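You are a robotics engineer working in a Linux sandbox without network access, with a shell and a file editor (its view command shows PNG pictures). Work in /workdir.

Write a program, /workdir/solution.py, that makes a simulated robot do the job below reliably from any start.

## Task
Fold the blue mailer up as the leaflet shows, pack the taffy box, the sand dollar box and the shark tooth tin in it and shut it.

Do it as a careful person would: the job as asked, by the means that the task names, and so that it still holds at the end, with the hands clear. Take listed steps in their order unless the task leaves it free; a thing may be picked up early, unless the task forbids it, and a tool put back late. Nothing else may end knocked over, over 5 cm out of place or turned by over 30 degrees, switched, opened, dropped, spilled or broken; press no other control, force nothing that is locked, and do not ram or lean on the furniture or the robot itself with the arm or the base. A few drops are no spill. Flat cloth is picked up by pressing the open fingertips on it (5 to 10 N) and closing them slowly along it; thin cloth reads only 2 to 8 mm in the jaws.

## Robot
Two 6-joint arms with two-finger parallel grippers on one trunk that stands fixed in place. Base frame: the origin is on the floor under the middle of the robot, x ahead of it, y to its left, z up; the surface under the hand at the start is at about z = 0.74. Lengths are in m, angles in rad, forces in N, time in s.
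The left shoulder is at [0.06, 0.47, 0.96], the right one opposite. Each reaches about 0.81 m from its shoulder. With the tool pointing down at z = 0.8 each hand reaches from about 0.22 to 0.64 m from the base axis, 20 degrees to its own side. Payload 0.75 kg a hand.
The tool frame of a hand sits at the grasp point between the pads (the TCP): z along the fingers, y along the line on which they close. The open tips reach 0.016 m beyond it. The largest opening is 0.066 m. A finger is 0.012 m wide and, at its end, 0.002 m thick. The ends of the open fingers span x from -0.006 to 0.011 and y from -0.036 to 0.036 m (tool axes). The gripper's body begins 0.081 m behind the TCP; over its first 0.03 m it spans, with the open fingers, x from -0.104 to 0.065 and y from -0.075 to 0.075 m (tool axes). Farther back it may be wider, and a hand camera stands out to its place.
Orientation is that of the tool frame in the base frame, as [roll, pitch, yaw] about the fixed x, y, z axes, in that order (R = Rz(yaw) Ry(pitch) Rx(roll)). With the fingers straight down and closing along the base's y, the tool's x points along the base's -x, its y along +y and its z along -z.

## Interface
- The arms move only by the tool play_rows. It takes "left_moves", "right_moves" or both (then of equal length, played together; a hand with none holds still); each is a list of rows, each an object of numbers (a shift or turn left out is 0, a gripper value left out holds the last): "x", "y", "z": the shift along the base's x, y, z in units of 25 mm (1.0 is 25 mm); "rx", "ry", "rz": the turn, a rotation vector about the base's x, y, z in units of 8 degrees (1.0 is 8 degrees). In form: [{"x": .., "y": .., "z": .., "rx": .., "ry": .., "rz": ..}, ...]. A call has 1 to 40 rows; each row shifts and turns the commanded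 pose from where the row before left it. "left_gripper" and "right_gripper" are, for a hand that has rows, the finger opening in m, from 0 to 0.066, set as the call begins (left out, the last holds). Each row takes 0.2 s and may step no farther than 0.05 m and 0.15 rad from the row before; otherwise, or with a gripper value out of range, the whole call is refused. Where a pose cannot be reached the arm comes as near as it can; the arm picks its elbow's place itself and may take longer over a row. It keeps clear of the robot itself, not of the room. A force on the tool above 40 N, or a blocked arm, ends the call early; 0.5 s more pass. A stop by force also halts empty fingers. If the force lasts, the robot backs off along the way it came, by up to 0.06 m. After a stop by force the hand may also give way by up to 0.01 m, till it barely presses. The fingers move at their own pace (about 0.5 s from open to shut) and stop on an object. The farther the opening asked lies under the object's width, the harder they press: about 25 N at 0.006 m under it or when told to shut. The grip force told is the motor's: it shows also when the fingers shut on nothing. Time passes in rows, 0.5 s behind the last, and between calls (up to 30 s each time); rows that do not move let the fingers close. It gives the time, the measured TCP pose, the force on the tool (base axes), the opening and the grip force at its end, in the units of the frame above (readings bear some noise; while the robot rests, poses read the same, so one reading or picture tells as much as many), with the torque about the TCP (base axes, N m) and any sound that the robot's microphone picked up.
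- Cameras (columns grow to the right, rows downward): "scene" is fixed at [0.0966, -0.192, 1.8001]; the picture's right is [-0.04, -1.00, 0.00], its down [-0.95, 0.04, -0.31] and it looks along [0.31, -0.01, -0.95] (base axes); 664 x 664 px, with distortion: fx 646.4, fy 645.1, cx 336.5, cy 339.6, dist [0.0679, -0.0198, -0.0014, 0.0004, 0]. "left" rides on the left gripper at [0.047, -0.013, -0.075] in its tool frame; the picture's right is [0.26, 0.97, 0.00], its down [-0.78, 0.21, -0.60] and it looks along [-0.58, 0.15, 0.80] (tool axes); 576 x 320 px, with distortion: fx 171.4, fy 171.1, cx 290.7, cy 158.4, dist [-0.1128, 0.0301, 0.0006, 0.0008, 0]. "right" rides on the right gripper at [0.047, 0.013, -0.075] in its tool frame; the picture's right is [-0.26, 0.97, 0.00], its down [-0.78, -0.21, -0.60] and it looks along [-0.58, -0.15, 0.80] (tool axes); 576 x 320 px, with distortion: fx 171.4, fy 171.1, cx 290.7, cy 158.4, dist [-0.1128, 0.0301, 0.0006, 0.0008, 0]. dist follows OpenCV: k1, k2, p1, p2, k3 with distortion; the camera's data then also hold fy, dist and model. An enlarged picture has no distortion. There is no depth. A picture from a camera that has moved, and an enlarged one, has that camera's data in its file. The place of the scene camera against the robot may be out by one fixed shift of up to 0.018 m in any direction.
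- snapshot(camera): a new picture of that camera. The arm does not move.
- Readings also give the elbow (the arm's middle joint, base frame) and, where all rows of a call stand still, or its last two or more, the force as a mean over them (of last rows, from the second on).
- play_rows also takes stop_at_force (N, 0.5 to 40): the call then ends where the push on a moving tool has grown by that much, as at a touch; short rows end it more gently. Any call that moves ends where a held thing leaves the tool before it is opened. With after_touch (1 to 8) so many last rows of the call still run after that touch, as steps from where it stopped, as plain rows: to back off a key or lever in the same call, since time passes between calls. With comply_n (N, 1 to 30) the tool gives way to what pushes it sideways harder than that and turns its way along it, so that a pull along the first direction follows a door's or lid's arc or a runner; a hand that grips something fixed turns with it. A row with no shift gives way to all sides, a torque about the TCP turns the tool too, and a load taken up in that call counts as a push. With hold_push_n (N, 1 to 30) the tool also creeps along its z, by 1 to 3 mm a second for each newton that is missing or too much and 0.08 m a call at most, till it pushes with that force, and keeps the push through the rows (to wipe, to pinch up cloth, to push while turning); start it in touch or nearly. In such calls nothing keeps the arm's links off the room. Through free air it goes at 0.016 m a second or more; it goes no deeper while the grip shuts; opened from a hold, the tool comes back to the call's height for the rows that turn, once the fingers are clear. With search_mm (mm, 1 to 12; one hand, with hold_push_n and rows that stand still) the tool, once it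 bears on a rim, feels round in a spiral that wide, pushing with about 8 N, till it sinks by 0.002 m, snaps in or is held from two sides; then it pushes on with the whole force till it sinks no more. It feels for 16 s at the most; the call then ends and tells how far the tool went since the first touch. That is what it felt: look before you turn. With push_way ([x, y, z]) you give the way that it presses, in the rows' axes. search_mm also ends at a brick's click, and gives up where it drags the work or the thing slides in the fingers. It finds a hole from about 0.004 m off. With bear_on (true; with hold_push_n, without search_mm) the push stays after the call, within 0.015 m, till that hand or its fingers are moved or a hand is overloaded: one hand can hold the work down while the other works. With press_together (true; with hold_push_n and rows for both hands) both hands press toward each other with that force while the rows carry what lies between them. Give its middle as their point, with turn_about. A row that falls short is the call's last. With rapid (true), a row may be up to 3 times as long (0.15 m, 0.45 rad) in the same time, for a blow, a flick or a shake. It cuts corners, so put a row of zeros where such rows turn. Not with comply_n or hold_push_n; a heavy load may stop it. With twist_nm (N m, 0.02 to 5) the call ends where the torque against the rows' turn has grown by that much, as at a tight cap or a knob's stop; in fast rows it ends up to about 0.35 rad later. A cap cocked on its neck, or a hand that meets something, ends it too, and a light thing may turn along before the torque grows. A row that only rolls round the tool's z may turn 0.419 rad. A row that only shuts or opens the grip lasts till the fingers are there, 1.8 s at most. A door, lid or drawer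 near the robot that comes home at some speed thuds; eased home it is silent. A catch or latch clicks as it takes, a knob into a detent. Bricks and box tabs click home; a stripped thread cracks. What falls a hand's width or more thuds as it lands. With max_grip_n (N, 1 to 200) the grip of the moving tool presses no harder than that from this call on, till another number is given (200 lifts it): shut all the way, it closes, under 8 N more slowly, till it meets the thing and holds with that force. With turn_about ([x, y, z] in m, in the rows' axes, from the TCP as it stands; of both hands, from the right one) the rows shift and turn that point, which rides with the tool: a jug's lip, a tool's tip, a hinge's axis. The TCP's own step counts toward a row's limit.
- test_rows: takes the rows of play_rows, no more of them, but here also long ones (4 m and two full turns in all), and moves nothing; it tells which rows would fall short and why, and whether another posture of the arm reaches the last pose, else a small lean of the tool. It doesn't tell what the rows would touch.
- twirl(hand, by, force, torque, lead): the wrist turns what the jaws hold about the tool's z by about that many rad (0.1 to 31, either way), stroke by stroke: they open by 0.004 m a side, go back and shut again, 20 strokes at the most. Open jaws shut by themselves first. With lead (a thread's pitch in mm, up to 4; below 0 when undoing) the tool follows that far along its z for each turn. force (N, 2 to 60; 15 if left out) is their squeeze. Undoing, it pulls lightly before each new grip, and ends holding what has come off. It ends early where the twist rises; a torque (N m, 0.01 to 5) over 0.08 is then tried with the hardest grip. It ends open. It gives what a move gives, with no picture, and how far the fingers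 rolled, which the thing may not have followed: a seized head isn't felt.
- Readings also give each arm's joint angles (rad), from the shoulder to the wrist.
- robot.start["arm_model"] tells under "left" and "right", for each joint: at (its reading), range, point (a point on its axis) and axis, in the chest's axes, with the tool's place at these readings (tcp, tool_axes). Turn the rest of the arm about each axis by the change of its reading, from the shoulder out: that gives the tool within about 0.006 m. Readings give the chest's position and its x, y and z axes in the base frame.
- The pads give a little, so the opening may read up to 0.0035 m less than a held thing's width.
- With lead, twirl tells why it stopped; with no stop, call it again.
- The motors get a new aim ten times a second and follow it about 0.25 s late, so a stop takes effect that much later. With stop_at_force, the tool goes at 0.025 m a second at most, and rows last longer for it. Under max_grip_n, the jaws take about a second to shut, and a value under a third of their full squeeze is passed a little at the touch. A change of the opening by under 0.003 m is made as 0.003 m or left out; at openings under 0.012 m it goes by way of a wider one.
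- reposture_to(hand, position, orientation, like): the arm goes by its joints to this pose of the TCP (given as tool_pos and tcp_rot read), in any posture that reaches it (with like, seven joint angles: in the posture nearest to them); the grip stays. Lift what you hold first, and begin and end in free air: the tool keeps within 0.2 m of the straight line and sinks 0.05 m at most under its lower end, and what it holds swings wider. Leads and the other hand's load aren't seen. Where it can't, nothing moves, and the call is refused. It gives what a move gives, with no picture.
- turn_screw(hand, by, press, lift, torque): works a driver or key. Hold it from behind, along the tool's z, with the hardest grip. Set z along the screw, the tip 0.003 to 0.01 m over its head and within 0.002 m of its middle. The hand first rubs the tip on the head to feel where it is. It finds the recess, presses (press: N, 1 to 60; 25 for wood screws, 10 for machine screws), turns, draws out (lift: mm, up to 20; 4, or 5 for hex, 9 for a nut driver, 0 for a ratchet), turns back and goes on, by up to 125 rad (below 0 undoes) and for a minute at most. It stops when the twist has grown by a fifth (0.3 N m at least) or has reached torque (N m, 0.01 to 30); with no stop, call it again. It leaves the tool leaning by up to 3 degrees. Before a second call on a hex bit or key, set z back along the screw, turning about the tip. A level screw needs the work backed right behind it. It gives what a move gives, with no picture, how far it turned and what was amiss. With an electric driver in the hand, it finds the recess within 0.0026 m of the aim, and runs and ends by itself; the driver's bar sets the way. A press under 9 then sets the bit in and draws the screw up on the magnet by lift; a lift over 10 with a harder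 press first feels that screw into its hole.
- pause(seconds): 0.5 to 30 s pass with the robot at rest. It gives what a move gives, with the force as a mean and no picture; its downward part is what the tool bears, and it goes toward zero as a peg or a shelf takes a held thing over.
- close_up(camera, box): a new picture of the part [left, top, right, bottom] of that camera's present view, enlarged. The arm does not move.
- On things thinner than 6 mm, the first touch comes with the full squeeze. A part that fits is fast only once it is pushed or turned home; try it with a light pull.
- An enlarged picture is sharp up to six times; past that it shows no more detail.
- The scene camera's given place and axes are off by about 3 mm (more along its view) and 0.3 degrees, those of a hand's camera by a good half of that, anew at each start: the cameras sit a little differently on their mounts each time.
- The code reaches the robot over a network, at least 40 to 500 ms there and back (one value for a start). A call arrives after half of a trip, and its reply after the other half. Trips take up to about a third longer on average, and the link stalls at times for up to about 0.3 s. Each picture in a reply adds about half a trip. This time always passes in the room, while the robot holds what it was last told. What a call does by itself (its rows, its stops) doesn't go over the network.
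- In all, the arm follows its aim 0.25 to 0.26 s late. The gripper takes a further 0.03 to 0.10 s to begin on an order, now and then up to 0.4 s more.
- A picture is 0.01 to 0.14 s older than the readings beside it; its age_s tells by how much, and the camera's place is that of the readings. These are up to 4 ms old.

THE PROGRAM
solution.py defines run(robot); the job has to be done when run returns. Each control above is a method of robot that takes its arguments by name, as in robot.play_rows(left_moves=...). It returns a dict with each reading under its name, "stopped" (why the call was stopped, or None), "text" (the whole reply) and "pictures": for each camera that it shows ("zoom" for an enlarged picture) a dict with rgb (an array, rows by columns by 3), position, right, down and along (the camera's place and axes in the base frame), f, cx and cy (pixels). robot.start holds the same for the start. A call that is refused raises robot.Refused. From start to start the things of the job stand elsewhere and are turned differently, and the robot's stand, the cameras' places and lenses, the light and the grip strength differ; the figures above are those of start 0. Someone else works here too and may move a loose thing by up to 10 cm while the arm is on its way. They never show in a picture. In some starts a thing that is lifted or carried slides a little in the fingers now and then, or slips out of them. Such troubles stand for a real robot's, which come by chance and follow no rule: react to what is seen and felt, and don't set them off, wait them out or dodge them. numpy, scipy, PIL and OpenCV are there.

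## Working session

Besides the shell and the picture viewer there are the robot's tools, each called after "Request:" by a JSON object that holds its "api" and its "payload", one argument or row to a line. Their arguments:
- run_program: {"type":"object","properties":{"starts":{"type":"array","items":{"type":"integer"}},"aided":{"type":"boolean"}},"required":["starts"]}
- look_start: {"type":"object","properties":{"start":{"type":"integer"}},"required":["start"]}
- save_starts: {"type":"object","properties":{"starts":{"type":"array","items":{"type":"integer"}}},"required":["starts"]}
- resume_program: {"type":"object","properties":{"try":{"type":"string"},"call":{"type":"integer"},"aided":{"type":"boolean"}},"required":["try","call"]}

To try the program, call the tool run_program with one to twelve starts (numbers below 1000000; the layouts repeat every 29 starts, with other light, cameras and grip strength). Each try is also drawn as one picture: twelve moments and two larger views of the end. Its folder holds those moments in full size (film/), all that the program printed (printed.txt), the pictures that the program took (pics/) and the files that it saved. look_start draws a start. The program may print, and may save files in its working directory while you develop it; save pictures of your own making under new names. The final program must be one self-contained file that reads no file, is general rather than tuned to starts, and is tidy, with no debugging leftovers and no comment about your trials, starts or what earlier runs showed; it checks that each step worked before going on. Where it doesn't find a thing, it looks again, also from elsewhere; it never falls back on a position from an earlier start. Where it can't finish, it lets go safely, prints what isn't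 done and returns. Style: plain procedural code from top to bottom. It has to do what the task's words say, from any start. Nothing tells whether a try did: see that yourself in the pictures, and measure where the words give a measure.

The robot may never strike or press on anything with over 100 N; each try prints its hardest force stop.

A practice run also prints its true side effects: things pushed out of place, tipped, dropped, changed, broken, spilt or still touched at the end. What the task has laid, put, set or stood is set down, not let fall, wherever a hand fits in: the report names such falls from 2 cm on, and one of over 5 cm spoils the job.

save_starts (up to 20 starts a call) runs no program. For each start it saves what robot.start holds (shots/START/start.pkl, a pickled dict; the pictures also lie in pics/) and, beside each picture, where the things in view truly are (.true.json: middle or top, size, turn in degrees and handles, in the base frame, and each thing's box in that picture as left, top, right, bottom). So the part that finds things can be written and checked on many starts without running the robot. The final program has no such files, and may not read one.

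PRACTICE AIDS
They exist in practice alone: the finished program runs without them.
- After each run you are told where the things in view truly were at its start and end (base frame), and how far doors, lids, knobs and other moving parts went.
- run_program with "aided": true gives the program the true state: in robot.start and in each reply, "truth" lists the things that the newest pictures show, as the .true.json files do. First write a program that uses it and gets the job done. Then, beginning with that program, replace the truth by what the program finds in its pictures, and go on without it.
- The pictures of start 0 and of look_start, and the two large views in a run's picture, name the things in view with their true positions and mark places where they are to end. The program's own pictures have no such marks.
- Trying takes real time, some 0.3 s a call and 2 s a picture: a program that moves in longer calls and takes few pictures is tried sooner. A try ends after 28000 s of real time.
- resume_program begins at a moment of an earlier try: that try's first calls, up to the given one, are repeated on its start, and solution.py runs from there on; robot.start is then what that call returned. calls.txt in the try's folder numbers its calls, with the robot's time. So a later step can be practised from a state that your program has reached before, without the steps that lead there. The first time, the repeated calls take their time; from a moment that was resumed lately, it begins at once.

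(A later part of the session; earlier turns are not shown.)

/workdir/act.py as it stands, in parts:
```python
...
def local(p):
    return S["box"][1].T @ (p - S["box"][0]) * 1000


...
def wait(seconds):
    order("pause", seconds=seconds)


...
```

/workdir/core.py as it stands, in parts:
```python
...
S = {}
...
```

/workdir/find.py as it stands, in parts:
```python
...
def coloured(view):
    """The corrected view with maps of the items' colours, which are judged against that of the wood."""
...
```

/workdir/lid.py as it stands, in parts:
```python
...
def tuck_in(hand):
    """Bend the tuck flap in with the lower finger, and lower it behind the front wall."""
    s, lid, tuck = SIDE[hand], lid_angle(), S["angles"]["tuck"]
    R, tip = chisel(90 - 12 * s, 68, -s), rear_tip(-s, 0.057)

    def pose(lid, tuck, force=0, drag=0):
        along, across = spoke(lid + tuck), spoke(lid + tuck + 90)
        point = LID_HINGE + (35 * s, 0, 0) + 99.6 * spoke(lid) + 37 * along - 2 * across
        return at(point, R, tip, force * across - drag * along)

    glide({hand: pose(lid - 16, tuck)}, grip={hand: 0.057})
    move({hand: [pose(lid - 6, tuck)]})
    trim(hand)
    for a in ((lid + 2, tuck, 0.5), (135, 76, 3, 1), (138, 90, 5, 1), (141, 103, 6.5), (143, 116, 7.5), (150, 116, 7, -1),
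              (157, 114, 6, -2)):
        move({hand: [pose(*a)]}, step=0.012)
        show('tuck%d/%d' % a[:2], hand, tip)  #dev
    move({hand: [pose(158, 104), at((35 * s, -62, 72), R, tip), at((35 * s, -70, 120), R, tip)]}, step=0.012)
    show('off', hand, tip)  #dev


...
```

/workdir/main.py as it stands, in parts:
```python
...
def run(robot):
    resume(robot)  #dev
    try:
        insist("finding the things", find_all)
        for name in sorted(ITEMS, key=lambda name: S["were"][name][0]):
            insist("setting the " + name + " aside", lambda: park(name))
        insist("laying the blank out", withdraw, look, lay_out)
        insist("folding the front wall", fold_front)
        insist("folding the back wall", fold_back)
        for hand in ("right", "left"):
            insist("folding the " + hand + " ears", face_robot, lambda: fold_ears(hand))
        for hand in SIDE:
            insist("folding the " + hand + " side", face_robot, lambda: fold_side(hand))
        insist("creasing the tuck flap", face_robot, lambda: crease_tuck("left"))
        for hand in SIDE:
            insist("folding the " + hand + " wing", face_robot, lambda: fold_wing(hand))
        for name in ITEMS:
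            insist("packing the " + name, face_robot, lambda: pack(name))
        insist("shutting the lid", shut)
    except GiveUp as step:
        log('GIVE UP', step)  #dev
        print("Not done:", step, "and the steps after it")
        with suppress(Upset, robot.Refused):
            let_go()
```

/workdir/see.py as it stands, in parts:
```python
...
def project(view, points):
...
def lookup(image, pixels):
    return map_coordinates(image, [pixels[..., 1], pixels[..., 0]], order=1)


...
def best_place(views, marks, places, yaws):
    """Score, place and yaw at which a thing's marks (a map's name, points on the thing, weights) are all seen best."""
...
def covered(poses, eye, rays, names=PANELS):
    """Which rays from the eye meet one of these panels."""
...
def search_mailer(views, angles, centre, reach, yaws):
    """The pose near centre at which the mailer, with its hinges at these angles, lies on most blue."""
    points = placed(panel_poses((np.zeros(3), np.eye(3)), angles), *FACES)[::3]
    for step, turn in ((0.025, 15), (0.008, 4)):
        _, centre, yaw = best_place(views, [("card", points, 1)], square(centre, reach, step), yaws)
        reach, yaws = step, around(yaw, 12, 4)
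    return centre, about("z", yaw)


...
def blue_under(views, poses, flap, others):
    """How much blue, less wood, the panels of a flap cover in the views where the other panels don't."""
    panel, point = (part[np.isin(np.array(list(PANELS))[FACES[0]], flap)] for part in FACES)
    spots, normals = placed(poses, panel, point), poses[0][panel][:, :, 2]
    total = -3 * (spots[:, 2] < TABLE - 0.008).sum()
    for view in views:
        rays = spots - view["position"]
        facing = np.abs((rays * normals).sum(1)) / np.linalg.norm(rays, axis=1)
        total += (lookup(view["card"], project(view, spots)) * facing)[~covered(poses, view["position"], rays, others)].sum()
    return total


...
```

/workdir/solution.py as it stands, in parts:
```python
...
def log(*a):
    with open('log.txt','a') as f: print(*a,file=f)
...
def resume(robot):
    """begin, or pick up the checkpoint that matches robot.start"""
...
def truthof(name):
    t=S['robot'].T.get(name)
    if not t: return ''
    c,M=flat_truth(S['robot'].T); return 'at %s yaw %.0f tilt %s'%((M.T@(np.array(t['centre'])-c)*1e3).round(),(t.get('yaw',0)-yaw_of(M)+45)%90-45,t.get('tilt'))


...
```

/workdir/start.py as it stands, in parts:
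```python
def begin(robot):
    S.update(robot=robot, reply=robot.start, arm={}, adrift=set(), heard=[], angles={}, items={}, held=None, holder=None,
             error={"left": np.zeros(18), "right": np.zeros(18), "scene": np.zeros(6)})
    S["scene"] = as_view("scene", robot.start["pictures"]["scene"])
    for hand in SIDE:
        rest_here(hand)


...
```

```bash
cd /workdir && cat act.py start.py items.py
```

```text
SHUT_TIP = (3, 0, 15)
WORK = np.array([0.385, 0, TABLE])


def at(point, R, tip=SHUT_TIP, push=(0, 0, 0)):
    """Way point with the tool's point tip at a point of the mailer's frame (both mm); R and push in its axes."""
    centre, M = S["box"]
    return centre + M @ (np.array(point, float) - R @ tip) / 1000, M @ R, M @ np.array(push, float)


def local(p):
    return S["box"][1].T @ (p - S["box"][0]) * 1000


def tip_at(hand, tip=SHUT_TIP):
    p, R = where(hand)
    return local(p + R @ tip / 1000)


def heading(azimuth, elevation):
    a, e = np.radians([azimuth, elevation])
    return np.array([np.cos(a) * np.cos(e), np.sin(a) * np.cos(e), -np.sin(e)])


def chisel(azimuth, elevation, side):
    """Fingers one behind the other; the camera is on their left (side 1) or right (side -1)."""
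    return aim(heading(azimuth, elevation), side * heading(azimuth + 90, 0))


def rear_tip(side, width):
    return 3, -side * (500 * width + 0.5), 15


def glide(goals, grip=None):
    """Go through free air, by the joints, without sinking under the straight line."""
    paths = {}
    spans = {hand: (S["arm"][hand]["q"], joints_for(hand, *goal[:2])) for hand, goal in goals.items()}
    n = 2 + int(max(np.abs(b - a).max() for a, b in spans.values()) / 0.11)
    for hand, (a, b) in spans.items():
        poses = [true_pose(hand, a + (b - a) * t) for t in np.linspace(0, 1, n + 1)]
        line = np.linspace(poses[0][0][2], poses[-1][0][2], n + 1)
        paths[hand] = [(p + UP * max(0, z - p[2]), R) for (p, R), z in zip(poses, line)][1:]
    return move(paths, step=0.045, turn=0.14, grip=grip)


def press(paths, **options):
    """A move against the work, which a stop by force merely cuts short."""
    with suppress(Upset):
        move(paths, **options)


def raised(pose, height):
    return pose[0] + UP * height, pose[1]


def rise(hand, height=0.07, back=0.0):
    p, R = where(hand)
    if len(S["arm"][hand]["goal"]) > 2 and np.any(S["arm"][hand]["goal"][2]):
        move({hand: [(p + UP * 0.002, R)]})
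    trim(hand)
    move({hand: [(p + UP * height - R[:, 2] * back, R)]})


def glance(expected=None):
    """Make sure that the mailer still lies about where it was last seen."""
    centre, M = S["box"]
    look(expected)
    if np.linalg.norm(S["box"][0] - centre) > 0.015 or abs(yaw_of(S["box"][1] @ M.T)) > 6:
        raise Upset("the mailer has moved")


def confirm(expected, least):
    """Whether hinges have at least these angles; if they don't seem to, look again from elsewhere."""
    reached = lambda: all(S["angles"][name] > angle for name, angle in least.items())
    look(expected)
    if not reached():
        withdraw(44)
        look(expected)
    return reached()


def hold(hand, point, R, height=0.08):
    """Press on the mailer with the shut fingers."""
    S["holder"] = hand
    glide({hand: raised(at(point, R), height)}, grip={hand: 0})
    glance()
    move({hand: [raised(at(point, R), 0.008)]})
    trim(hand)
    move({hand: [at(point, R, push=-force * UP) for force in (0, 2.5, 7, 12, 17)]}, step=0.004)
    show('hold', hand)  #dev


def arc(hinge, out, radius, degrees):
    a = np.radians(degrees)
    return np.array([*hinge, 1.5]) + radius * (np.cos(a) * np.array([*out, 0]) + np.sin(a) * UP)


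def wait(seconds):
    order("pause", seconds=seconds)


def on_flap(hinge, out, degrees, radius, R, tip=SHUT_TIP, force=0, inward=0, gap=1.5):
    """Way point with the fingertip pushing on the outer face of a flap that stands at that angle."""
    a, o = np.radians(degrees), np.array([*out, 0.0])
    along, across = np.cos(a) * o + np.sin(a) * UP, np.cos(a) * UP - np.sin(a) * o
    return at(arc(hinge, out, radius, degrees) - gap * across, R, tip, force * across - inward * along)


def jaws(hand, width, force=200):
    return order("play_rows", **{hand + "_moves": [{}], hand + "_gripper": width}, max_grip_n=force)[hand + "_grip_width"]


def begin(robot):
    S.update(robot=robot, reply=robot.start, arm={}, adrift=set(), heard=[], angles={}, items={}, held=None, holder=None,
             error={"left": np.zeros(18), "right": np.zeros(18), "scene": np.zeros(6)})
    S["scene"] = as_view("scene", robot.start["pictures"]["scene"])
    for hand in SIDE:
        rest_here(hand)


def lookout(hand, lean=30):
    """High over the hand's own side of the table, with its camera turned toward the middle."""
    s = SIDE[hand]
    R = aim(heading(-90 * s, 90 - lean), (0, s, 0))
    return np.array([0.39, 0.36 * s, 1.16]) + 0.2 * R[:, 2], R


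def withdraw(lean=30):
    glide({hand: lookout(hand, lean) for hand in SIDE}, grip={hand: OPEN for hand in SIDE})
    for hand in sorted(S["adrift"]):
        swing(hand, *lookout(hand, lean))


def survey(leans=(-14, 10, 30)):
    views = []
    for lean in leans:
        withdraw(lean)
        wait(0.5)
        views += [hand_view(hand) for hand in SIDE]
    return views + [scene_view(np.array([0.44, 0, TABLE]), 1.1)]


def close_views(hand):
    """Views of the flat blank from poses of the hand that are spread widely."""
    s, random, views = SIDE[hand], np.random.default_rng(1), []
    middle = np.clip(S["box"][0] + S["box"][1] @ (0, 0.04, 0), (0.36, -0.06, 0), (0.4, 0.06, 1))
    while len(views) < 9:
        p = middle + random.uniform((-0.08, 0.04 * s - 0.1, 0.06), (0.08, 0.04 * s + 0.1, 0.13))
        lean = np.radians(random.uniform(0, 40)) * heading(random.uniform(0, 360), 0)
        R = rot(lean) @ about("z", -s * random.uniform(-15, 85)) @ DOWN
        q = inverse(hand, p, R)
        if q[2] > 0.3 and 0.45 < q[4] < 2 and abs(q[3]) < 1.4 and abs(q[5]) < 2.3 and 0.28 < p[0] - 0.2 * R[0, 2] < 0.5:
            glide({hand: (p, R)})
            wait(0.5)
            views.append(hand_view(hand))
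    glide({hand: lookout(hand)})
    return views


def find_blank():
    """Find the blank and calibrate the arms and the cameras on it."""
    for _ in range(3):
        views = survey()
        S["box"] = search_mailer([corrected(view) for view in views], {}, (0.38, 0), 0.25, range(-180, 180, 15))
        if len(calibrate(views, (0.03, 0.025, 0.02, 0.012, 0.008, 0.005))[0]) < 300:
            continue
        for hand in SIDE:
            rest_here(hand, S["arm"][hand]["command"])
            views += close_views(hand)
        keep('cal', views)  #dev
        miss, matches = calibrate(views, (0.03, 0.025, 0.02, 0.015, 0.012, 0.008, 0.005, 0.003, 0.003))
        for hand in SIDE:
            rest_here(hand, S["arm"][hand]["command"])
        S['gauge'] = flat_truth(S['robot'].T)[0] - S['box'][0] if S['robot'].T else 0  #dev
        log('cal', offby(), np.median(miss).round(2), (miss > 1.5).mean().round(3), sorted(len(m[0]) for m in matches)[:5])  #dev
        if np.median(miss) < 0.55 and sum(len(match[0]) < 30 for match in matches) <= 3:
            return views[:7]
    raise GiveUp("finding the blank")


def strain(hand, p, R):
    """How ill a pose suits the arm; over 1 it is out of bounds."""
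    q = inverse(hand, p, R)
    wrist = p - 0.2 * R[:, 2] - shoulder(hand)
    from_trunk = p[0] + (np.array([(0, 45, -90), (0, -45, -90), (30, 0, -80), (0, 0, -200)]) @ R[0]).min() / 1000
    return max(np.linalg.norm(wrist) / 0.588, q[1] / 1.16, abs(q[3]) / 2.2, abs(q[5]) / 2.85, q[4] / 2.1, 1.25 - q[4],
               0.22 / max(np.linalg.norm(wrist[:2]), 0.01), 0.215 / max(from_trunk, 0.01))


def grasp_pose(place, R, height=0.0):
    return place + (height + 0.006) * UP - R @ SHUT_TIP / 1000, R


def choose_grasp(hand, place, yaws, tilts):
    """Of the axes that can reach an item, those that are upright and keep the hand on its near side; or None."""
    corners = np.array([(0, 75, -85), (0, -75, -85), (65, 0, -80), (-104, 0, -95)]) / 1000
    best = (np.inf, None)
    for yaw, tilt in grid(yaws, tilts):
        R = about("z", yaw) @ about("y", -tilt) @ DOWN
        if max(strain(hand, *grasp_pose(place, R, height)) for height in (0, 0.07)) < 1:
            cost = abs(tilt) + 4 * abs(inverse(hand, *grasp_pose(place, R))[5]) \
                + 600 * max(0, place[0] + (corners @ R[0]).max() - 0.54)
            best = min(best, (cost, R, tilt), key=lambda grasp: grasp[0])
    return best[1:]


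def on_table(name):
    """Whether an item's place on the table is known, or can be found from one set of views or another."""
    for leans in ((-14, 10, 30), (-25, 0, 20, 42)):
        if S["items"].get(name) is None:
            views = [coloured(view) for view in survey(leans)]
            S["items"][name] = find_item(name, views, REGION)
    return S["items"][name] is not None


def locate(name):
    if not on_table(name):
        raise Upset(name + " is not on the table")
    return S["items"][name]


def hand_for(place):
    return "left" if place[1] > 0 else "right"


def look_closely(name, hand):
    """Look at an item from just above it; true if it still lies where it was taken to lie."""
    place, yaw = S["items"][name]
    wait(0.5)
    view = hand_view(hand)
    keep(name[:4], [view])  #dev
    found = S["items"][name] = find_item(name, [coloured(view)], square(place, 0.12, 0.006))
    log(' ', name, 'seen', found and ((found[0] - place) * 1e3).round(), itemoff(name))  #dev
    return found is not None and np.linalg.norm(found[0] - place) < 0.025


def pull_nearer(name, hand):
    """Press on an item that lies too far off to be grasped, and slide it toward the shoulder."""
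    place, s = S["items"][name][0], SIDE[hand]
    way = unit((shoulder(hand) - place) * (1, 1, 0))
    choices = [chisel(np.degrees(np.arctan2(-way[1], -way[0])) + turn * s, elevation, -s)
               for turn, elevation in grid((0, 15, 30), range(30, 80, 5))]
    R = min(choices, key=lambda R: max(strain(hand, *grasp_pose(place + d * way, R, height))
                                       for d, height in grid((0, 0.08), (0.01, 0.08))))
    pose = lambda d, height, force=0: (*grasp_pose(S["items"][name][0] + d * way, R, THICK - 0.005 + height),
                                       force * (0.5 * way * (d > 0) - UP))
    log('  pull', np.degrees(np.arcsin(-R[2, 2])).round(), np.degrees(inverse(hand, *pose(0, 0)[:2])).round(), np.degrees(inverse(hand, *pose(0.08, 0)[:2])).round())  #dev
    glide({hand: pose(0, 0.06)}, grip={hand: 0})
    if look_closely(name, hand):
        move({hand: [pose(0, 0.008)]})
        trim(hand)
        move({hand: [pose(0, 0), pose(0, 0, 6), pose(0.01, 0, 6), pose(0.08, 0, 6), pose(0.08, 0.003)]}, step=0.008)
        S["items"][name] = S["items"][name][0] + 0.07 * way, S["items"][name][1]
        log('  pulled', itemoff(name))  #dev
    rise(hand)


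def in_fingers(name, hand):
    return -0.006 < S["reply"][hand + "_grip_width"] - ITEMS[name][1] < 0.004


def check_held(name, hand):
    if not in_fingers(name, hand):
        raise Upset(name + " is not in the fingers")


def pick(name, tilts):
    """Take an item off the table; tilts gives, for a hand, the leans of the tool that will do."""
    for _ in range(6):
        place, yaw = locate(name)
        hand = hand_for(place)
        yaws = yaw + np.arange(0, 360, {TAFFY: 180, SAND: 90, TIN: 15}[name])
        R, *tilt = choose_grasp(hand, place, yaws, tilts(hand))
        if R is None:
            pull_nearer(name, hand)
            continue
        glide({hand: grasp_pose(place, R, 0.07)}, grip={hand: OPEN})
        if not look_closely(name, hand):
            continue
        place, now = S["items"].pop(name)
        period = 180 if name == TAFFY else 90
        twist = (now - yaw + period / 2) % period - period / 2
        if abs(twist) > 20:
            S["items"][name] = place, now
            continue
        R = about("z", twist) @ R
        move({hand: [grasp_pose(place, R, 0.022)]})
        trim(hand)
        move({hand: [grasp_pose(place, R)]}, step=0.008)
        move({hand: [grasp_pose(place, R)] * 6}, grip={hand: 0}, max_grip_n=9)
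        show('gripped', hand)  #dev
        check_held(name, hand)
        S["held"] = name, hand, place, R
        move({hand: [grasp_pose(place, R, 0.028)]}, step=0.012)
        check_held(name, hand)
        return hand, tilt[0]
    raise Upset(name + " can't be grasped")


def obstruction(name, places):
    """How far an item at these places reaches into the room that the folding takes."""
    half = ITEMS[name].max() / 2
    in_lane = np.minimum(0.4 - np.abs(places[..., 1]), 0.09 - np.abs(places[..., 0] - 0.375))
    return half + np.maximum(in_lane, 0.3 - np.linalg.norm(places - WORK, axis=-1))


def parking_place(name, hand, tilt):
    """A bare spot on that hand's side, out of the way of the folding, and the axes with which to reach it."""
    half, s = ITEMS[name].max() / 2, SIDE[hand]
    places = np.c_[REGION, np.full(len(REGION), TABLE)]
    places = places[(s * places[:, 1] > 0.15) & (np.linalg.norm(places - shoulder(hand), axis=1) < 0.62)]
    spots = places[:, None] + np.r_[ring(half + 0.02, 0), ring(half / 2, 0)]
    bare = np.max([lookup(view["wood"], project(view, spots)) for view in S["views"]], 0)
    for other, place in S["were"].items():
        bare = np.maximum(bare, np.linalg.norm(spots - place, axis=2) < ITEMS[other].max() / 2 + 0.025)
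    cost = 4 * (1 - bare.mean(1)) + 10 * np.maximum(0, obstruction(name, places)) \
        + np.linalg.norm(places[:, :2] - (0.37, 0.42 * s), axis=1)
    for other, found in S["items"].items():
        if found is not None and other != name:
            cost += 30 * np.maximum(0, half + ITEMS[other].max() / 2 + 0.045 - np.linalg.norm(places - found[0], axis=1))
    yaws = {TAFFY: (0, 180), SAND: (0, 90, 180, 270), TIN: range(0, 360, 30)}[name]
    for place in places[cost.argsort()]:
        R = choose_grasp(hand, place, yaws, [tilt])[0]
        if R is not None:
            return place, R
    raise Upset("there is no place for the " + name)


def put_down(name, hand, place, R):
    glide({hand: grasp_pose(place, R, 0.03)})
    check_held(name, hand)
    move({hand: [grasp_pose(place, R, 0.01)]})
    trim(hand)
    move({hand: [(*grasp_pose(place, R), -UP)]}, step=0.004)
    S["held"] = None
    move({hand: [grasp_pose(place, R)] * 2}, grip={hand: OPEN}, max_grip_n=200)
    move({hand: [grasp_pose(place, R, 0.07)]})
    S["items"][name] = place, yaw_of(about("z", -90) @ R[:, [1, 0, 2]])


def park(name):
    """Set an item aside, if it lies where the folding needs the room."""
    if obstruction(name, locate(name)[0]) < -0.03:
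        return True
    hand, tilt = pick(name, lambda hand: range(-35, 36, 5))
    put_down(name, hand, *parking_place(name, hand, tilt))
    parked = look_closely(name, hand)
    glide({hand: lookout(hand)})
    return parked


def seen_inside(name, pictures):
    spots = S["box"][0] + grid(around(0, 0.056, 0.004), around(0, 0.028, 0.004), [0]) @ S["box"][1].T
    marks = item_marks(name, 0.003 + THICK * (name != TAFFY))
    score, place, _ = best_place([coloured(view) for view in pictures], marks, spots[:, :2], [0])
    log(' ', name, 'inside %.2f' % score, local(place).round(), truthof(name))  #dev
    return score > 0.3


def pack(name):
    """Lay the taffy box on the mailer's floor, the two small things side by side on it."""
    if not on_table(name):
        return seen_inside(name, look())
    u, base = {TAFFY: (0, 3), SAND: (-29, 19), TIN: (29, 19)}[name]
    far = lambda hand: np.linalg.norm((at((u, 0, 0), DOWN)[0] - shoulder(hand))[:2]) - 0.572
    hand, tilt = pick(name, lambda hand: [-np.clip(300 * far(hand), 0, 15)])
    s = -SIDE[hand]
    R = about("z", 90 - 90 * s) @ about("y", -tilt) @ DOWN
    glide({hand: at((215 * s, -50, 38), R)})
    glance()
    move({hand: [at(point, R) for point in ((205 * s, -50, 83), (u, -50, 80), (u, -20, 71), (u, -8, base + 26))]}, step=0.02)
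    check_held(name, hand)
    trim(hand)
    move({hand: [at((u, -3, base + 10), R), at((u, -2, base + 7), R)]}, step=0.005)
    show('down', hand)  #dev
    S["held"], opening = None, min(OPEN, S["reply"][hand + "_grip_width"] + 0.007)
    move({hand: [at((u, -2, base + 8), R)] * 3}, grip={hand: opening}, max_grip_n=200)
    move({hand: [at(point, R) for point in ((u, -3, base + 20), (u, -15, 66), (u, -50, 80), (150 * s, -50, 95))]}, step=0.015)
    withdraw()
    return seen_inside(name, look())
```

```bash
cd /workdir && cat fold.py; cat mk; cat dg.py
```

```text
def slide_blank(goal):
    """Press on two flat spots of the blank and slide it toward a pose."""
    centre, M = S["box"]
    spin = rotvec(goal[1] @ M.T)
    spots = [(0, -85, 3), (0, 100, 3), (0, 170, 3)] \
        + [(s * u, v, 3) for s in (-1, 1) for u, v in ((120, 0), (105, -80), (105, 80), (60, 150))]
    flat = lambda v: abs(v) < 50 or S["angles"].get("back" if v > 0 else "front", 0) < 20
    tracks = np.array([[centre + t * (goal[0] - centre) + rot(t * spin) @ M @ spot / 1000 for t in np.linspace(0, 1, 9)]
                       for spot in spots if flat(spot[1])])
    cramped = np.maximum(0, 0.275 - tracks[..., 0].min(1))
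    paths = {}
    for hand, s in SIDE.items():
        handy = (centre + goal[0]) / 2 + (0, 0.13 * s, 0)
        track = tracks[(np.linalg.norm(tracks[:, 4] - handy, axis=1) + 4 * cramped).argmin()]
        choices = [aim(heading(-azimuth * s, elevation), -UP) for azimuth, elevation in grid((70, 85, 100), (65, 73))]
        R = min(choices, key=lambda R: max(strain(hand, p + height * UP, R) for p in track for height in (0.015, 0.075)))
        paths[hand] = [(p - R @ (0.008, 0, 0.015), R, 4 * way / max(np.linalg.norm(way), 0.001) - 8 * UP)
                       for p, way in zip(track, np.gradient(track, axis=0))]
    glide({hand: raised(path[0], 0.06) for hand, path in paths.items()}, grip={hand: 0 for hand in SIDE})
    move({hand: [raised(path[0], 0.008)] for hand, path in paths.items()})
    trim(*SIDE)
    move({hand: [(*path[0][:2], -force * UP) for force in (0, 4, 8)] for hand, path in paths.items()})
    slip = {hand: (where(hand)[0] - path[0][0]) * (1, 1, 0) for hand, path in paths.items()}
    move({hand: [(p + slip[hand], R, push) for p, R, push in path] for hand, path in paths.items()}, step=0.012)
    S["box"] = goal
    for hand in SIDE: show('slid', hand)  #dev
    for _ in range(3):
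        miss = {hand: (path[-1][0] + slip[hand] - where(hand)[0]) * (1, 1, 0) for hand, path in paths.items()}
        if max(map(np.linalg.norm, miss.values())) < 0.004:
            break
        move({hand: [(S["arm"][hand]["goal"][0] + miss[hand], *path[-1][1:])] for hand, path in paths.items()}, step=0.006)
    move({hand: [raised(where(hand), 0.003), raised(where(hand), 0.06)] for hand in SIDE})


def lay_out():
    """Turn the blank so that its front points at one arm and its lid at the other; returns these two."""
    side = 1 if abs(yaw_of(S["box"][1])) > 135 else -1
    goal = np.array([0.39, 0.04 * side, TABLE]), about("z", 90 + 90 * side)
    slack = 1.6 if S["angles"] else 1
    for _ in range(8):
        turn = yaw_of(goal[1] @ S["box"][1].T)
        log('  to turn %.0f' % turn, ((goal[0] - S['box'][0]) * 1e3).round())  #dev
        if abs(turn) < 5 * slack and np.linalg.norm(S["box"][0] - goal[0]) < 0.013 * slack:
            return ("left", "right")[::side]
        if abs(turn) > 50:
            slide_blank((np.array([0.36, 0.03, TABLE]), about("z", 50 * np.sign(turn)) @ S["box"][1]))
        else:
            slide_blank((goal[0], about("z", np.clip(0.2 * turn, -5, 5)) @ goal[1]))
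        look()
    raise Upset("the blank doesn't slide")


def pry(hand, hinge, out, radius, side, force, lift, degrees, bow=0):
    """Raise a flat flap by the friction of a fingertip on its edge, till its crease keeps some of the bend."""
    o = np.array([*out, 0.0])
    R, tip = chisel(np.degrees(np.arctan2(-o[1], -o[0])), 80, side), rear_tip(side, OPEN)
    edge = np.array([*hinge, 0]) + radius * o
    glide({hand: at(edge + 6 * o + 50 * UP, R, tip)}, grip={hand: OPEN})
    glance()
    move({hand: [at(edge + 6 * o + 7 * UP, R, tip)]})
    trim(hand)
    move({hand: [at(edge + 5 * o, R, tip, -k * UP) for k in (1, 4, 1.5)]
          + [at(edge, R, tip, -2 * UP - 7 * k * o) for k in (0.3, 0.7, 1)]}, step=0.004)
    show('edge', hand, tip)  #dev
    move({hand: [on_flap(hinge, out, degrees * t, radius - bow * t * t, R, tip, min(1, 0.3 + 2 * t) * lift,
                         min(force, 8 + 16 * t)) for t in (0, 0.12, 0.25, 0.4, 0.55, 0.7, 0.85, 1)]}, step=0.012)
    show('pried', hand, tip)  #dev
    wait(1.5)
    top = tip_at(hand, tip)
    move({hand: [at(top, R, tip), at(top + 15 * o, R, tip), at(edge + 14 * o + 25 * UP, R, tip)]})
    show('let go', hand, tip)  #dev


def slip_under(hand, hinge, out, radius, side, depth):
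    """Bring the rear fingertip under the raised edge of a flap."""
    o = np.array([*out, 0.0])
    R, tip = chisel(np.degrees(np.arctan2(-o[1], -o[0])), 45, side), rear_tip(side, 0.036)
    edge = np.array([*hinge, 2.5]) + radius * o
    glide({hand: at(edge + 14 * o + 18 * UP, R, tip)}, grip={hand: 0.036})
    move({hand: [at(edge + 9 * o + 4 * UP, R, tip)]})
    trim(hand)
    move({hand: [at(edge + 5 * o, R, tip), at(edge - 4 * o, R, tip), at(edge - depth * o + UP, R, tip, -2 * o)]}, step=0.004)
    show('under', hand, tip)  #dev
    return tip


def fold_front():
    """Fold the front wall far over, so that it springs back to upright."""
    front, back = lay_out()
    s = SIDE[front]
    hinge, out = (22 * s, -51.5), (0, -1)
    hold(back, (22 * s, 32, 3), chisel(-90, 50, s))
    if S["angles"].get("front", 0) < 12:
        pry(front, hinge, out, 58, -s, 13, 4.5, 35)
    tip = slip_under(front, hinge, out, 58, -s, 8)
    R = chisel(90, 50, -s)
    move({front: [on_flap(hinge, out, b, 51, R, tip, 4, np.interp(b, (0, 60, 100, 130), (5, 0, 0, 1.2)),
                          np.interp(b, (0, 50), (5, 1.5))) for b in range(15, 140, 10)]
          + [on_flap(hinge, out, 143, 51, R, tip, 8, 2), on_flap(hinge, out, 146, 51, R, tip, 11, 3)]}, step=0.012)
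    show('over', front, tip)  #dev
    wait(9)
    show('held', front, tip)  #dev
    move({front: [on_flap(hinge, out, b, 51, R, tip) for b in (125, 105, 85, 65)] + [at((22 * s, -95, 75), R, tip)]}, step=0.02)
    show('back', front, tip)  #dev
    rise(back, 0.1, 0.05)
    rise(front)
    return confirm({"front": 86, "left front ear": -15, "right front ear": -15}, {"front": 81})


def fold_back():
    """Raise the back wall by the lid, then fold it far over; the holding hand leans out of the lid's way."""
    front, back = lay_out()
    s = SIDE[front]
    hinge, out = (0, 51.5), (0, 1)
    lean = lambda elevation: chisel(-90, elevation, s)
    hold(front, (0, -15, 3), chisel(90, 82, -s), 0.09)
    move({front: [at((0, -15, 3), chisel(90, e, -s), push=-15 * UP) for e in (74, 66, 58, 50)]})
    S["angles"]["front"] = 55
    show('leant', front)  #dev
    if S["angles"].get("back", 0) < 18:
        pry(back, hinge, out, 208.8, s, 9, 1.25, 27, 3)
        tip = slip_under(back, hinge, out, 208.8, s, 12)
        move({back: [on_flap(hinge, out, b, r, lean(e), tip, 1.8, 2) for b, r, e in
                     ((5, 193, 45), (12, 185, 40), (20, 180, 38), (35, 180, 38), (50, 180, 48), (65, 180, 60), (78, 180, 64))]})
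        show('up', back, tip)  #dev
        wait(1)
        move({back: [on_flap(hinge, out, b, r, lean(e), tip) for b, r, e in ((60, 185, 55), (46, 195, 46), (44, 235, 44))]})
        show('off', back, tip)  #dev
    glide({back: at((0, 270, 70), lean(28))}, grip={back: 0})
    glance({"back": max(27, S["angles"].get("back", 0)), "lid": S["angles"].get("lid", 9)})
    if S["angles"]["back"] < 18:
        raise Upset("the back wall has stayed flat")
    move({back: [at((0, 170, 50), lean(25))]})
    move({back: [on_flap(hinge, out, b, r, lean(25), force=f) for b, r, f in
                 ((42, 125, 2), (55, 115, 3), (68, 100, 3), (76, 54, 5), (92, 52, 7))]}, step=0.02)
    show('up', back)  #dev
    S["angles"].update(back=70, lid=-15)
    move({back: [on_flap(hinge, out, b, 52, lean(e), force=f, inward=f / 8) for b, e, f in
                 ((105, 27, 7), (118, 30, 10), (130, 35, 12), (141, 40, 13))],
          front: [at((0, -15, 3), chisel(90, 50, -s), push=-f * UP) for f in (15, 11)]}, step=0.007)
    show('over', back)  #dev
    show('holder', front)  #dev
    wait(2.5)
    press({back: [on_flap(hinge, out, 147, 52, lean(42), force=14, inward=2)]}, step=0.002)
    show('more', back)  #dev
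    wait(7)
    show('held', back)  #dev
    move({back: [on_flap(hinge, out, b, 50, lean(27), force=f) for b, f in ((130, 6), (110, 2), (90, 0), (70, 0))]
          + [at((0, 170, 45), lean(25)), at((0, 250, 60), lean(25))]}, step=0.02)
    move({front: [at((0, -15, 3), chisel(90, e, -s), push=-8 * UP) for e in (60, 70, 82)]})
    show('upright', front)  #dev
    rise(front, 0.09)
    withdraw()
    return confirm({"back": 84, "lid": -25, "front": 71, "left back ear": -19, "right back ear": -19}, {"back": 79})


def carry(hand, goal):
    """Take the mailer by its front wall and slide it to a pose."""
    side, wall = -SIDE[hand], S["angles"]["front"]
    R, point = chisel(90, min(wall, 84), side), arc((-30 * side, -51.5), (0, -1), 38, wall)
    glide({hand: raised(at(point, R), 0.06)}, grip={hand: 0.03})
    glance()
    move({hand: [raised(at(point, R), 0.01)]})
    trim(hand)
    move({hand: [at(point, R)]})
    jaws(hand, 0, 12)
    show('gripped', hand)  #dev
    centre, M = S["box"]
    spin, path = rotvec(goal[1] @ M.T), []
    for t in np.linspace(0, 1, 9):
        bow = np.sin(np.pi * t) * abs(spin[2]) * np.array([-0.016, 0.025, 0])
        S["box"] = centre + t * (goal[0] - centre) + bow, rot(t * spin) @ M
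        path.append(raised(at(point, R), 0.001))
    move({hand: path + [at(point, R)]}, step=0.02, turn=0.09)
    show('carried', hand)  #dev
    jaws(hand, 0.03)
    move({hand: [raised(at(point, R), 0.1)]})
    glide({hand: lookout(hand)})
    look()


def face_robot():
    """Bring the mailer to where each hand has a side of it, with the lid away from the robot."""
    for _ in range(4):
        turn = yaw_of(about("z", 90) @ S["box"][1])
        if abs(turn) < 6 and np.linalg.norm(S["box"][0] - WORK) < 0.02:
            return True
        withdraw()
        carry("right" if turn > 0 else "left", (WORK, about("z", -90)))
    raise Upset("the mailer doesn't slide")


def on_ear(s, end, wall, degrees, R, force, height=14):
    a = np.radians(degrees)
    along, across = np.array([s * np.cos(a), 0, np.sin(a)]), np.array([-s * np.sin(a), 0, np.cos(a)])
    Q = about("x", end * wall)
    point = np.array([0, end * 51.5, 1.5]) + Q @ (np.array([s * 84.8, end * height, 0]) + 36 * along - 2.5 * across)
    return at(point, R, push=force * Q @ across)


def fold_ears(hand):
    """Fold the two ears of a side far in; the hands stay at the mailer."""
    s = -SIDE[hand]
    azimuth = 90 + 90 * s
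    glide({hand: at((170 * s, 0, 90), chisel(azimuth, 45, s))}, grip={hand: 0})
    hold(OTHER[hand], (35 * s, -3, 3), about("x", 6) @ chisel(azimuth + 180, 62, s))
    glance()
    for end in (-1, 1):
        lean = lambda b: about("x", 14 - 3 * end) @ chisel(azimuth - s * end * np.interp(b, (60, 150), (0, 15)), 46, s)
        move({hand: [at((160 * s, 0, 35), lean(0)), at((160 * s, end * 95, 22), lean(0)), on_ear(s, end, 80, -58, lean(0), 0)]})
        trim(hand)
        move({hand: [on_ear(s, end, 80, b, lean(b), np.interp(b, (-5, 15), (0, 2.5)), np.interp(b, (55, 95, 146), (12, 19, 10)))
                     for b in (-30, -5, 15, 35, 55, 75, 95, 115, 132, 146)]}, step=0.012)
        show('ear', hand)  #dev
        wait(2)
        move({hand: [on_ear(s, end, 80, b, lean(b), 0, 10) for b in (130, 105, 80, 60)]}, step=0.02)
        show('back', hand)  #dev
    move({hand: [at((160 * s, 20, 70), lean(0))]})
    right_walls(hand)
    rise(OTHER[hand], 0.1)
    withdraw()
    ears = [hand + " front ear", hand + " back ear"]
    return confirm({**dict.fromkeys(ears, 88), "front": 87, "back": 86, "lid": -21}, dict.fromkeys(ears, 65))


def right_walls(hand):
    """Push the front and the back wall upright again, while the other hand holds the mailer."""
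    s = -SIDE[hand]
    R = about("x", 15) @ chisel(90 + 90 * s, 44, s)
    move({hand: [at((145 * s, -60, 40), R), at((110 * s, -88, 32), R), at((72 * s, -85, 30), R)]})
    move({hand: [at((72 * s, -66, 30), R), at((72 * s, -58, 30), R, push=(0, 2, 0))]}, step=0.008)
    show('front', hand)  #dev
    Q = about("x", 8) @ chisel(90 + 100 * s, 35, s)
    move({hand: [at((74 * s, -75, 30), R), at((140 * s, -75, 45), R), at((160 * s, 30, 100), Q), at((155 * s, 135, 110), Q),
                 at((104 * s, 135, 110), Q)]})
    move({hand: [at((104 * s, 64, 110), Q)]}, step=0.015)
    show('back', hand)  #dev
    move({hand: [at((104 * s, 105, 110), Q), at((165 * s, 105, 110), Q), at((180 * s, 20, 90), Q)]})
    show('done', hand)  #dev


def on_inner(s, roll, radius, R, tip, force):
    """Way point with the fingertip on a side's inner wall, which is rolled that far over the ears."""
    top, a = np.radians(min(roll, 90)), np.radians(roll)
    along, across = np.array([-s * np.sin(a), 0, np.cos(a)]), np.array([-s * np.cos(a), 0, -np.sin(a)])
    hinge = np.array([s * (88.3 - 6.8 * np.sin(top)), 0, 59.5 + 6.8 * np.cos(top)])
    return at(hinge + radius * along - 2 * across, R, tip, force * across)


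def fold_side(hand):
    """Raise a side's outer wall, roll its inner wall over the ears and press the tab into its slot."""
    s, other, wall = -SIDE[hand], OTHER[hand], hand + " outer wall"
    lean = lambda elevation: about("x", np.interp(elevation, (45, 66), (0, 16))) @ chisel(90 + 90 * s, elevation, s)
    hinge, out, tip = (88.3 * s, -22), (s, 0), rear_tip(-s, 0.048)
    hold(other, (-12 * s, -5, 3), about("x", 6) @ chisel(270 + 90 * s, 66, s))
    stood = S["angles"].get(wall, 0) > 80
    S["heard"].clear()
    if S["angles"].get(wall, 0) < 20:
        pry(hand, (146.3 * s, -22), out, 62.5, s, 9, 2.9, 44, 0.5)
        rear = slip_under(hand, hinge, out, 120.5, s, 12)
        move({hand: [on_flap(hinge, out, b, r, lean(e), rear, 2) for b, r, e in
                     ((8, 106, 45), (20, 102, 42), (35, 100, 40), (50, 100, 40), (65, 100, 45), (80, 100, 50), (98, 100, 55))]},
             step=0.02)
        show('up', hand, rear)  #dev
        move({hand: [on_flap(hinge, out, b, r, lean(e), rear) for b, r, e in
                     ((80, 106, 50), (60, 108, 45), (45, 112, 42), (38, 140, 42))]})
        S["angles"].update({wall: 39, hand + " inner wall": 15})
    else:
        glide({hand: at((240 * s, 0, 80), lean(50), tip)})
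    move({hand: [at((205 * s, 0, 70), lean(50), tip), at((170 * s, 0, 62), lean(50), tip)]}, grip={hand: 0.048})
    show('off', hand, tip)  #dev
    glance({wall: S["angles"][wall]})
    if S["angles"][wall] < 20:
        raise Upset("the side wall has stayed flat")
    trim(hand)
    move({hand: [on_flap((88.3 * s, 0), out, b, r, lean(50), tip, 2) for b, r in ((45, 90), (60, 84), (75, 80), (85, 80))]})
    show('o85', hand, tip)  #dev
    move({hand: [on_inner(s, roll, r, lean(e), tip, 7) for roll, r, e in
                 ((30, 15, 50), (55, 15, 55), (80, 15, 60), (102, 16, 66))]}, step=0.01, turn=0.06)
    show('roll102', hand, tip)  #dev
    rise(other, 0.05, 0.1)
    move({hand: [on_inner(s, roll, r, lean(e), tip, f) for roll, r, e, f in
                 ((108, 26, 78, 5), (114, 38, 90, 4), (122, 43, 90, 3), (130, 48, 90, 3))]}, step=0.01, turn=0.06)
    show('roll130', hand, tip)  #dev
    for width, u, w in ((0.039, 73, 25), (0.03, 77, 22), (0.021, 81, 19), (0.012, 85, 18)):
        press({hand: [at((u * s, 0, w), lean(90), push=-2 * UP)] * 2}, grip={hand: width}, max_grip_n=24)
        show('pinch', hand)  #dev
    clicked = seat_tab(hand, lean(90))
    withdraw()
    S["angles"].update({hand + part: 90 for part in (" front ear", " back ear", " wall top", " inner wall")}, front=89, back=89)
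    return confirm({wall: 90}, {wall: 80}) and (clicked or stood)


def seat_tab(hand, R):
    """Squeeze the rolled wall, then draw the eased fingers down it till the tab clicks into its slot."""
    s = -SIDE[hand]
    clicked = lambda: any("click" in line for line in S["heard"])
    for stroke in range(5):
        jaws(hand, 0)
        show('hard', hand)  #dev
        press({hand: [at((85 * s, 0, 17), R, push=-k * UP) for k in (6, 12, 17)]}, step=0.005)
        press({hand: [at((85 * s, 0, 16), R, push=-17 * UP)] * 8}, grip={hand: 0.0052})
        show('eased', hand)  #dev
        press({hand: [at((85 * s, 0, 14), R)]})
        jaws(hand, 0.024)
        if stroke > 0 and clicked():
            break
        move({hand: [at((85 * s, 0, 17), R)]})
    move({hand: [at((85 * s, 0, 100), R)]}, grip={hand: 0.04})
    show('off', hand)  #dev
    return clicked()
#!/bin/bash
cd /workdir; cat "$@" > solution.py; python3 -m py_compile solution.py
# digest of run logs: dg.py runs/055*
import sys,re,numpy as np
for r in sys.argv[1:]:
    print('==',r); step=''; ins=[]
    for l in open(r+'/log.txt'):
        l=l.rstrip()
        if l.startswith('STEP'): step=l[5:]; continue
        why=''
        if re.search('UPSET|NOT DONE|SHORT|FAIL|GIVE|thud|NOT FOUND',l): why='!'
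        m=re.search(r'd \[([^\]]*)\] F \[([^\]]*)\] w\d+ box\((\S+) (\S+) y(\S+)\) (t\d+)?',l)
        if m and 'slid' not in l:
            d,F=[np.array(x.split(),float) for x in m.groups()[:2]]
            if np.linalg.norm(F)>33: why+='F'
            if np.linalg.norm(d)>13 and 'eased' not in l: why+='d'
            if m[6] and int(m[6][1:])>2: why+='t'
            if (np.hypot(float(m[3]),float(m[4]))>9 or abs(float(m[5]))>4) and not re.search('tuck15|  off',l): why+='b'
        m=re.search(r'(\w+) \w+ inside (\S+) .* at \[([^\]]*)\] yaw (\S+) tilt (\S+)',l)
        if m: ins.append('%s %s [%s] y%s t%s'%(m[1][:2],m[2],' '.join(m[3].replace('.','').split()),m[4],m[5]))
        if l.startswith('END'): ins.append(l)
        if why: print('  ',why,step[-14:],'|',re.sub(r'\s+',' ',l)[:150])
    print('   ',' | '.join(ins))
```

```bash
cd /workdir && sed -i 's/(35 \* s, 0, 0) + 99.6/(25 * s, 0, 0) + 99.6/; s/at((35 \* s, -62, 72), R, tip), at((35 \* s, -70, 120), R, tip)/at((25 * s, -62, 72), R, tip), at((25 * s, -70, 120), R, tip)/' lid.py && grep -n "25 \* s\|35 \* s" lid.py; diff <(sed -n '/^def tuck_in/,/^def shut/p' lid.py) <(sed -n '/^def tuck_in/,/^def shut/p' old/lid_055.py)
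cat > F <<'EOF'
#!/usr/bin/env python3
# final build: no dev code
import re,ast,py_compile
src=open('head.py').read()+''.join(open(f).read() for f in 'core.py see.py find.py act.py start.py items.py fold.py lid.py main.py'.split())
src=src.replace('    resume(robot)  #dev','    begin(robot)')
src='\n'.join(l for l in src.split('\n') if not l.rstrip().endswith('#dev'))
src=re.sub(r'\n{4,}','\n\n\n',src).rstrip()+'\n'
open('solution.py','w').write(src); py_compile.compile('solution.py',doraise=True)
t=ast.parse(src)
defs=[n.name for n in t.body if isinstance(n,(ast.FunctionDef,ast.ClassDef))]+[x.id for n in t.body if isinstance(n,ast.Assign) for tg in n.targets for x in ast.walk(tg) if isinstance(x,ast.Name)]
used=[n.id for n in ast.walk(t) if isinstance(n,ast.Name) and isinstance(n.ctx,ast.Load)]
print('unused',[d for d in defs if d not in used],'dups',[d for d in set(defs) if defs.count(d)>1])
for f in t.body:
    if isinstance(f,ast.FunctionDef):
        st={n.id for n in ast.walk(f) if isinstance(n,ast.Name) and isinstance(n.ctx,ast.Store)}|{a.arg for a in f.args.args}
        ld={n.id for n in ast.walk(f) if isinstance(n,ast.Name) and isinstance(n.ctx,ast.Load)}
        if st-ld-{'_'}: print('unused in',f.name,st-ld-{'_'})
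import builtins
allst={n.id for n in ast.walk(t) if isinstance(n,ast.Name) and isinstance(n.ctx,ast.Store)}|{n.arg for n in ast.walk(t) if isinstance(n,ast.arg)}|{n.name for n in ast.walk(t) if isinstance(n,(ast.FunctionDef,ast.ClassDef,ast.ExceptHandler))}|{(a.asname or a.name) for n in ast.walk(t) if isinstance(n,(ast.Import,ast.ImportFrom)) for a in n.names}
print('undefined',{u for u in used if u not in allst and not hasattr(builtins,u)})
print(src.count('\n'),'lines; long:',[(i+1,len(l)) for i,l in enumerate(src.split('\n')) if len(l)>125])
EOF
cat > head.py <<'EOF'
"""Fold the blue mailer up, pack the taffy box, the sand dollar box and the shark tooth tin in it, and shut it.

The flat blank serves to calibrate the arms and the cameras. After each step a model of the mailer's panels is fitted
to the pictures, and a step that has not worked is done again. The mailer's frame has u to its right, v toward its lid
and w upward from the middle of its floor, in mm; hinge angles are in degrees from flat.
"""
EOF
chmod +x F; ./B && python3 dry.py 25 | tail -30; ./F
```

```text
115:        point = LID_HINGE + (25 * s, 0, 0) + 99.6 * spoke(lid) + 37 * along - 2 * across
125:    move({hand: [pose(158, 104), at((25 * s, -62, 72), R, tip), at((25 * s, -70, 120), R, tip)]}, step=0.012)
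83 run:1591 run:1571 fold_back:1192 {'l box': (-23, 'wrist/Tuck')}
84 run:1591 run:1571 fold_back:1196 {'l box': (-27, 'wrist/Tuck')}
85 run:1571 fold_back:1202 press:725 {'l box': (-29, 'wrist/Tuck')}
86 run:1591 run:1571 fold_back:1206 {'l box': (-15, 'wrist/Lid')}
-- folding the right ears t=265
96 run:1573 face_robot:1247 carry:1232 {'r q6': 169}
97 face_robot:1247 carry:1234 jaws:786 {'r q6': 169}
108 run:1591 run:1573 fold_ears:1268 {'r box': (-1, 'rail/rW')}
-- folding the left ears t=367
127 run:1591 run:1573 fold_ears:1268 {'l box': (-8, 'rail/lW')}
-- folding the left side t=434
-- folding the right side t=523
-- creasing the tuck flap t=612
213 crease_tuck:1398 hold_floor:1386 hold:765 {'r box': (-2, 'rail/rT')}
223 run:1576 crease_tuck:1414 rise:735 {'r box': (-3, 'rail/rI')}
-- folding the left wing t=668
228 fold_wing:1431 hold_floor:1386 hold:765 {'r box': (-2, 'rail/rT')}
233 run:1578 fold_wing:1441 rise:735 {'r box': (-3, 'rail/rI')}
-- folding the right wing t=707
236 hold_floor:1386 hold:761 glide:719 {'l box': (2, 'f-/lW')}
238 fold_wing:1431 hold_floor:1386 hold:765 {'l box': (-2, 'rail/lT')}
243 run:1578 fold_wing:1441 rise:735 {'l box': (-3, 'rail/lI')}
-- packing the taffy box t=745
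253 run:1591 run:1580 pack:1050 {'l box': (-1, 'rail/Lid')}
254 run:1591 run:1580 pack:1053 {'l box': (-1, 'rail/Lid')}
-- packing the sand dollar box t=787
-- packing the shark tooth tin t=831
-- shutting the lid t=872
284 run:1581 shut:1504 push_lid:1469 {'l box': (-3, 'dummy/Tuck')}
dry: calls 305 looks 44 time 969
unused ['run'] dups []
unused in search_mailer {'turn'}
unused in look_closely {'yaw'}
unused in seen_inside {'place'}
undefined set()
1444 lines; long: [(519, 128), (963, 126), (1062, 128), (1081, 128), (1157, 128), (1159, 128), (1204, 128), (1226, 128), (1332, 126)]
```

```bash
cd /workdir && python3 - <<'EOF'
import re
def sub(f,a,b):
    s=open(f).read(); assert s.count(a)==1,(f,a,s.count(a)); open(f,'w').write(s.replace(a,b))
sub('see.py',"for step, turn in ((0.025, 15), (0.008, 4)):","for step in (0.025, 0.008):")
sub('items.py','''    place, yaw = S["items"][name]
    wait(0.5)''','''    place = S["items"][name][0]
    wait(0.5)''')
sub('items.py','''    score, place, _ = best_place([coloured(view) for view in pictures], marks, spots[:, :2], [0])
    log(' ', name, 'inside %.2f' % score, local(place).round(), truthof(name))  #dev
    return score > 0.3''','''    found = best_place([coloured(view) for view in pictures], marks, spots[:, :2], [0])
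    log(' ', name, 'inside %.2f' % found[0], local(found[1]).round(), truthof(name))  #dev
    return found[0] > 0.3''')
sub('see.py','''        total += (lookup(view["card"], project(view, spots)) * facing)[~covered(poses, view["position"], rays, others)].sum()
''','''        free = ~covered(poses, view["position"], rays, others)
        total += (lookup(view["card"], project(view, spots)) * facing)[free].sum()
''')
EOF
./F; awk 'length>121{print FILENAME": "FNR": "length}' core.py see.py find.py act.py start.py items.py fold.py lid.py main.py | wc -l; awk 'length>124{print FNR": "$0}' solution.py; grep -n "log(\|show(\|keep(\|ckpt\|#" solution.py
```

```text
unused ['run'] dups []
undefined set()
1445 lines; long: [(520, 128), (964, 126), (1063, 128), (1082, 128), (1158, 128), (1160, 128), (1205, 128), (1227, 128), (1333, 126)]
20
520:     held = [side + part for side in standing for part in (" front ear", " back ear", " outer wall", " wall top", " inner wall")]
958:     move({hand: [at(point, R) for point in ((205 * s, -50, 83), (u, -50, 80), (u, -20, 71), (u, -8, base + 26))]}, step=0.02)
964:     move({hand: [at(point, R) for point in ((u, -3, base + 20), (u, -15, 66), (u, -50, 80), (150 * s, -50, 95))]}, step=0.015)
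1045:     move({hand: [at(edge + 5 * o, R, tip), at(edge - 4 * o, R, tip), at(edge - depth * o + UP, R, tip, -2 * o)]}, step=0.004)
1063:     move({front: [on_flap(hinge, out, b, 51, R, tip) for b in (125, 105, 85, 65)] + [at((22 * s, -95, 75), R, tip)]}, step=0.02)
1082:                      ((5, 193, 45), (12, 185, 40), (20, 180, 38), (35, 180, 38), (50, 180, 48), (65, 180, 60), (78, 180, 64))]})
1158:         move({hand: [at((160 * s, 0, 35), lean(0)), at((160 * s, end * 95, 22), lean(0)), on_ear(s, end, 80, -58, lean(0), 0)]})
1160:         move({hand: [on_ear(s, end, 80, b, lean(b), np.interp(b, (-5, 15), (0, 2.5)), np.interp(b, (55, 95, 146), (12, 19, 10)))
1205:                      ((8, 106, 45), (20, 102, 42), (35, 100, 40), (50, 100, 40), (65, 100, 45), (80, 100, 50), (98, 100, 55))]},
1227:     S["angles"].update({hand + part: 90 for part in (" front ear", " back ear", " wall top", " inner wall")}, front=89, back=89)
1333:     lean = lambda b: about("x", np.interp(b, (60, 150), (-25, 5))) @ chisel(90 + 90 * s, np.interp(b, (60, 150), (32, 72)), s)
548:    colour = np.log(cv2.GaussianBlur(view["rgb"], (0, 0), 0.7).astype(np.float32) + 5)
551:    wood = np.median(colour[pixels[:, 1], pixels[:, 0]], 0) if len(pixels) > 20 else np.log([185, 155, 110])
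556:    view["cream"] = ramp(colour[..., 1] - min(wood[1], np.log(195)), 0.1, 0.25) * ramp(blue, 0.06, 0.14)
```

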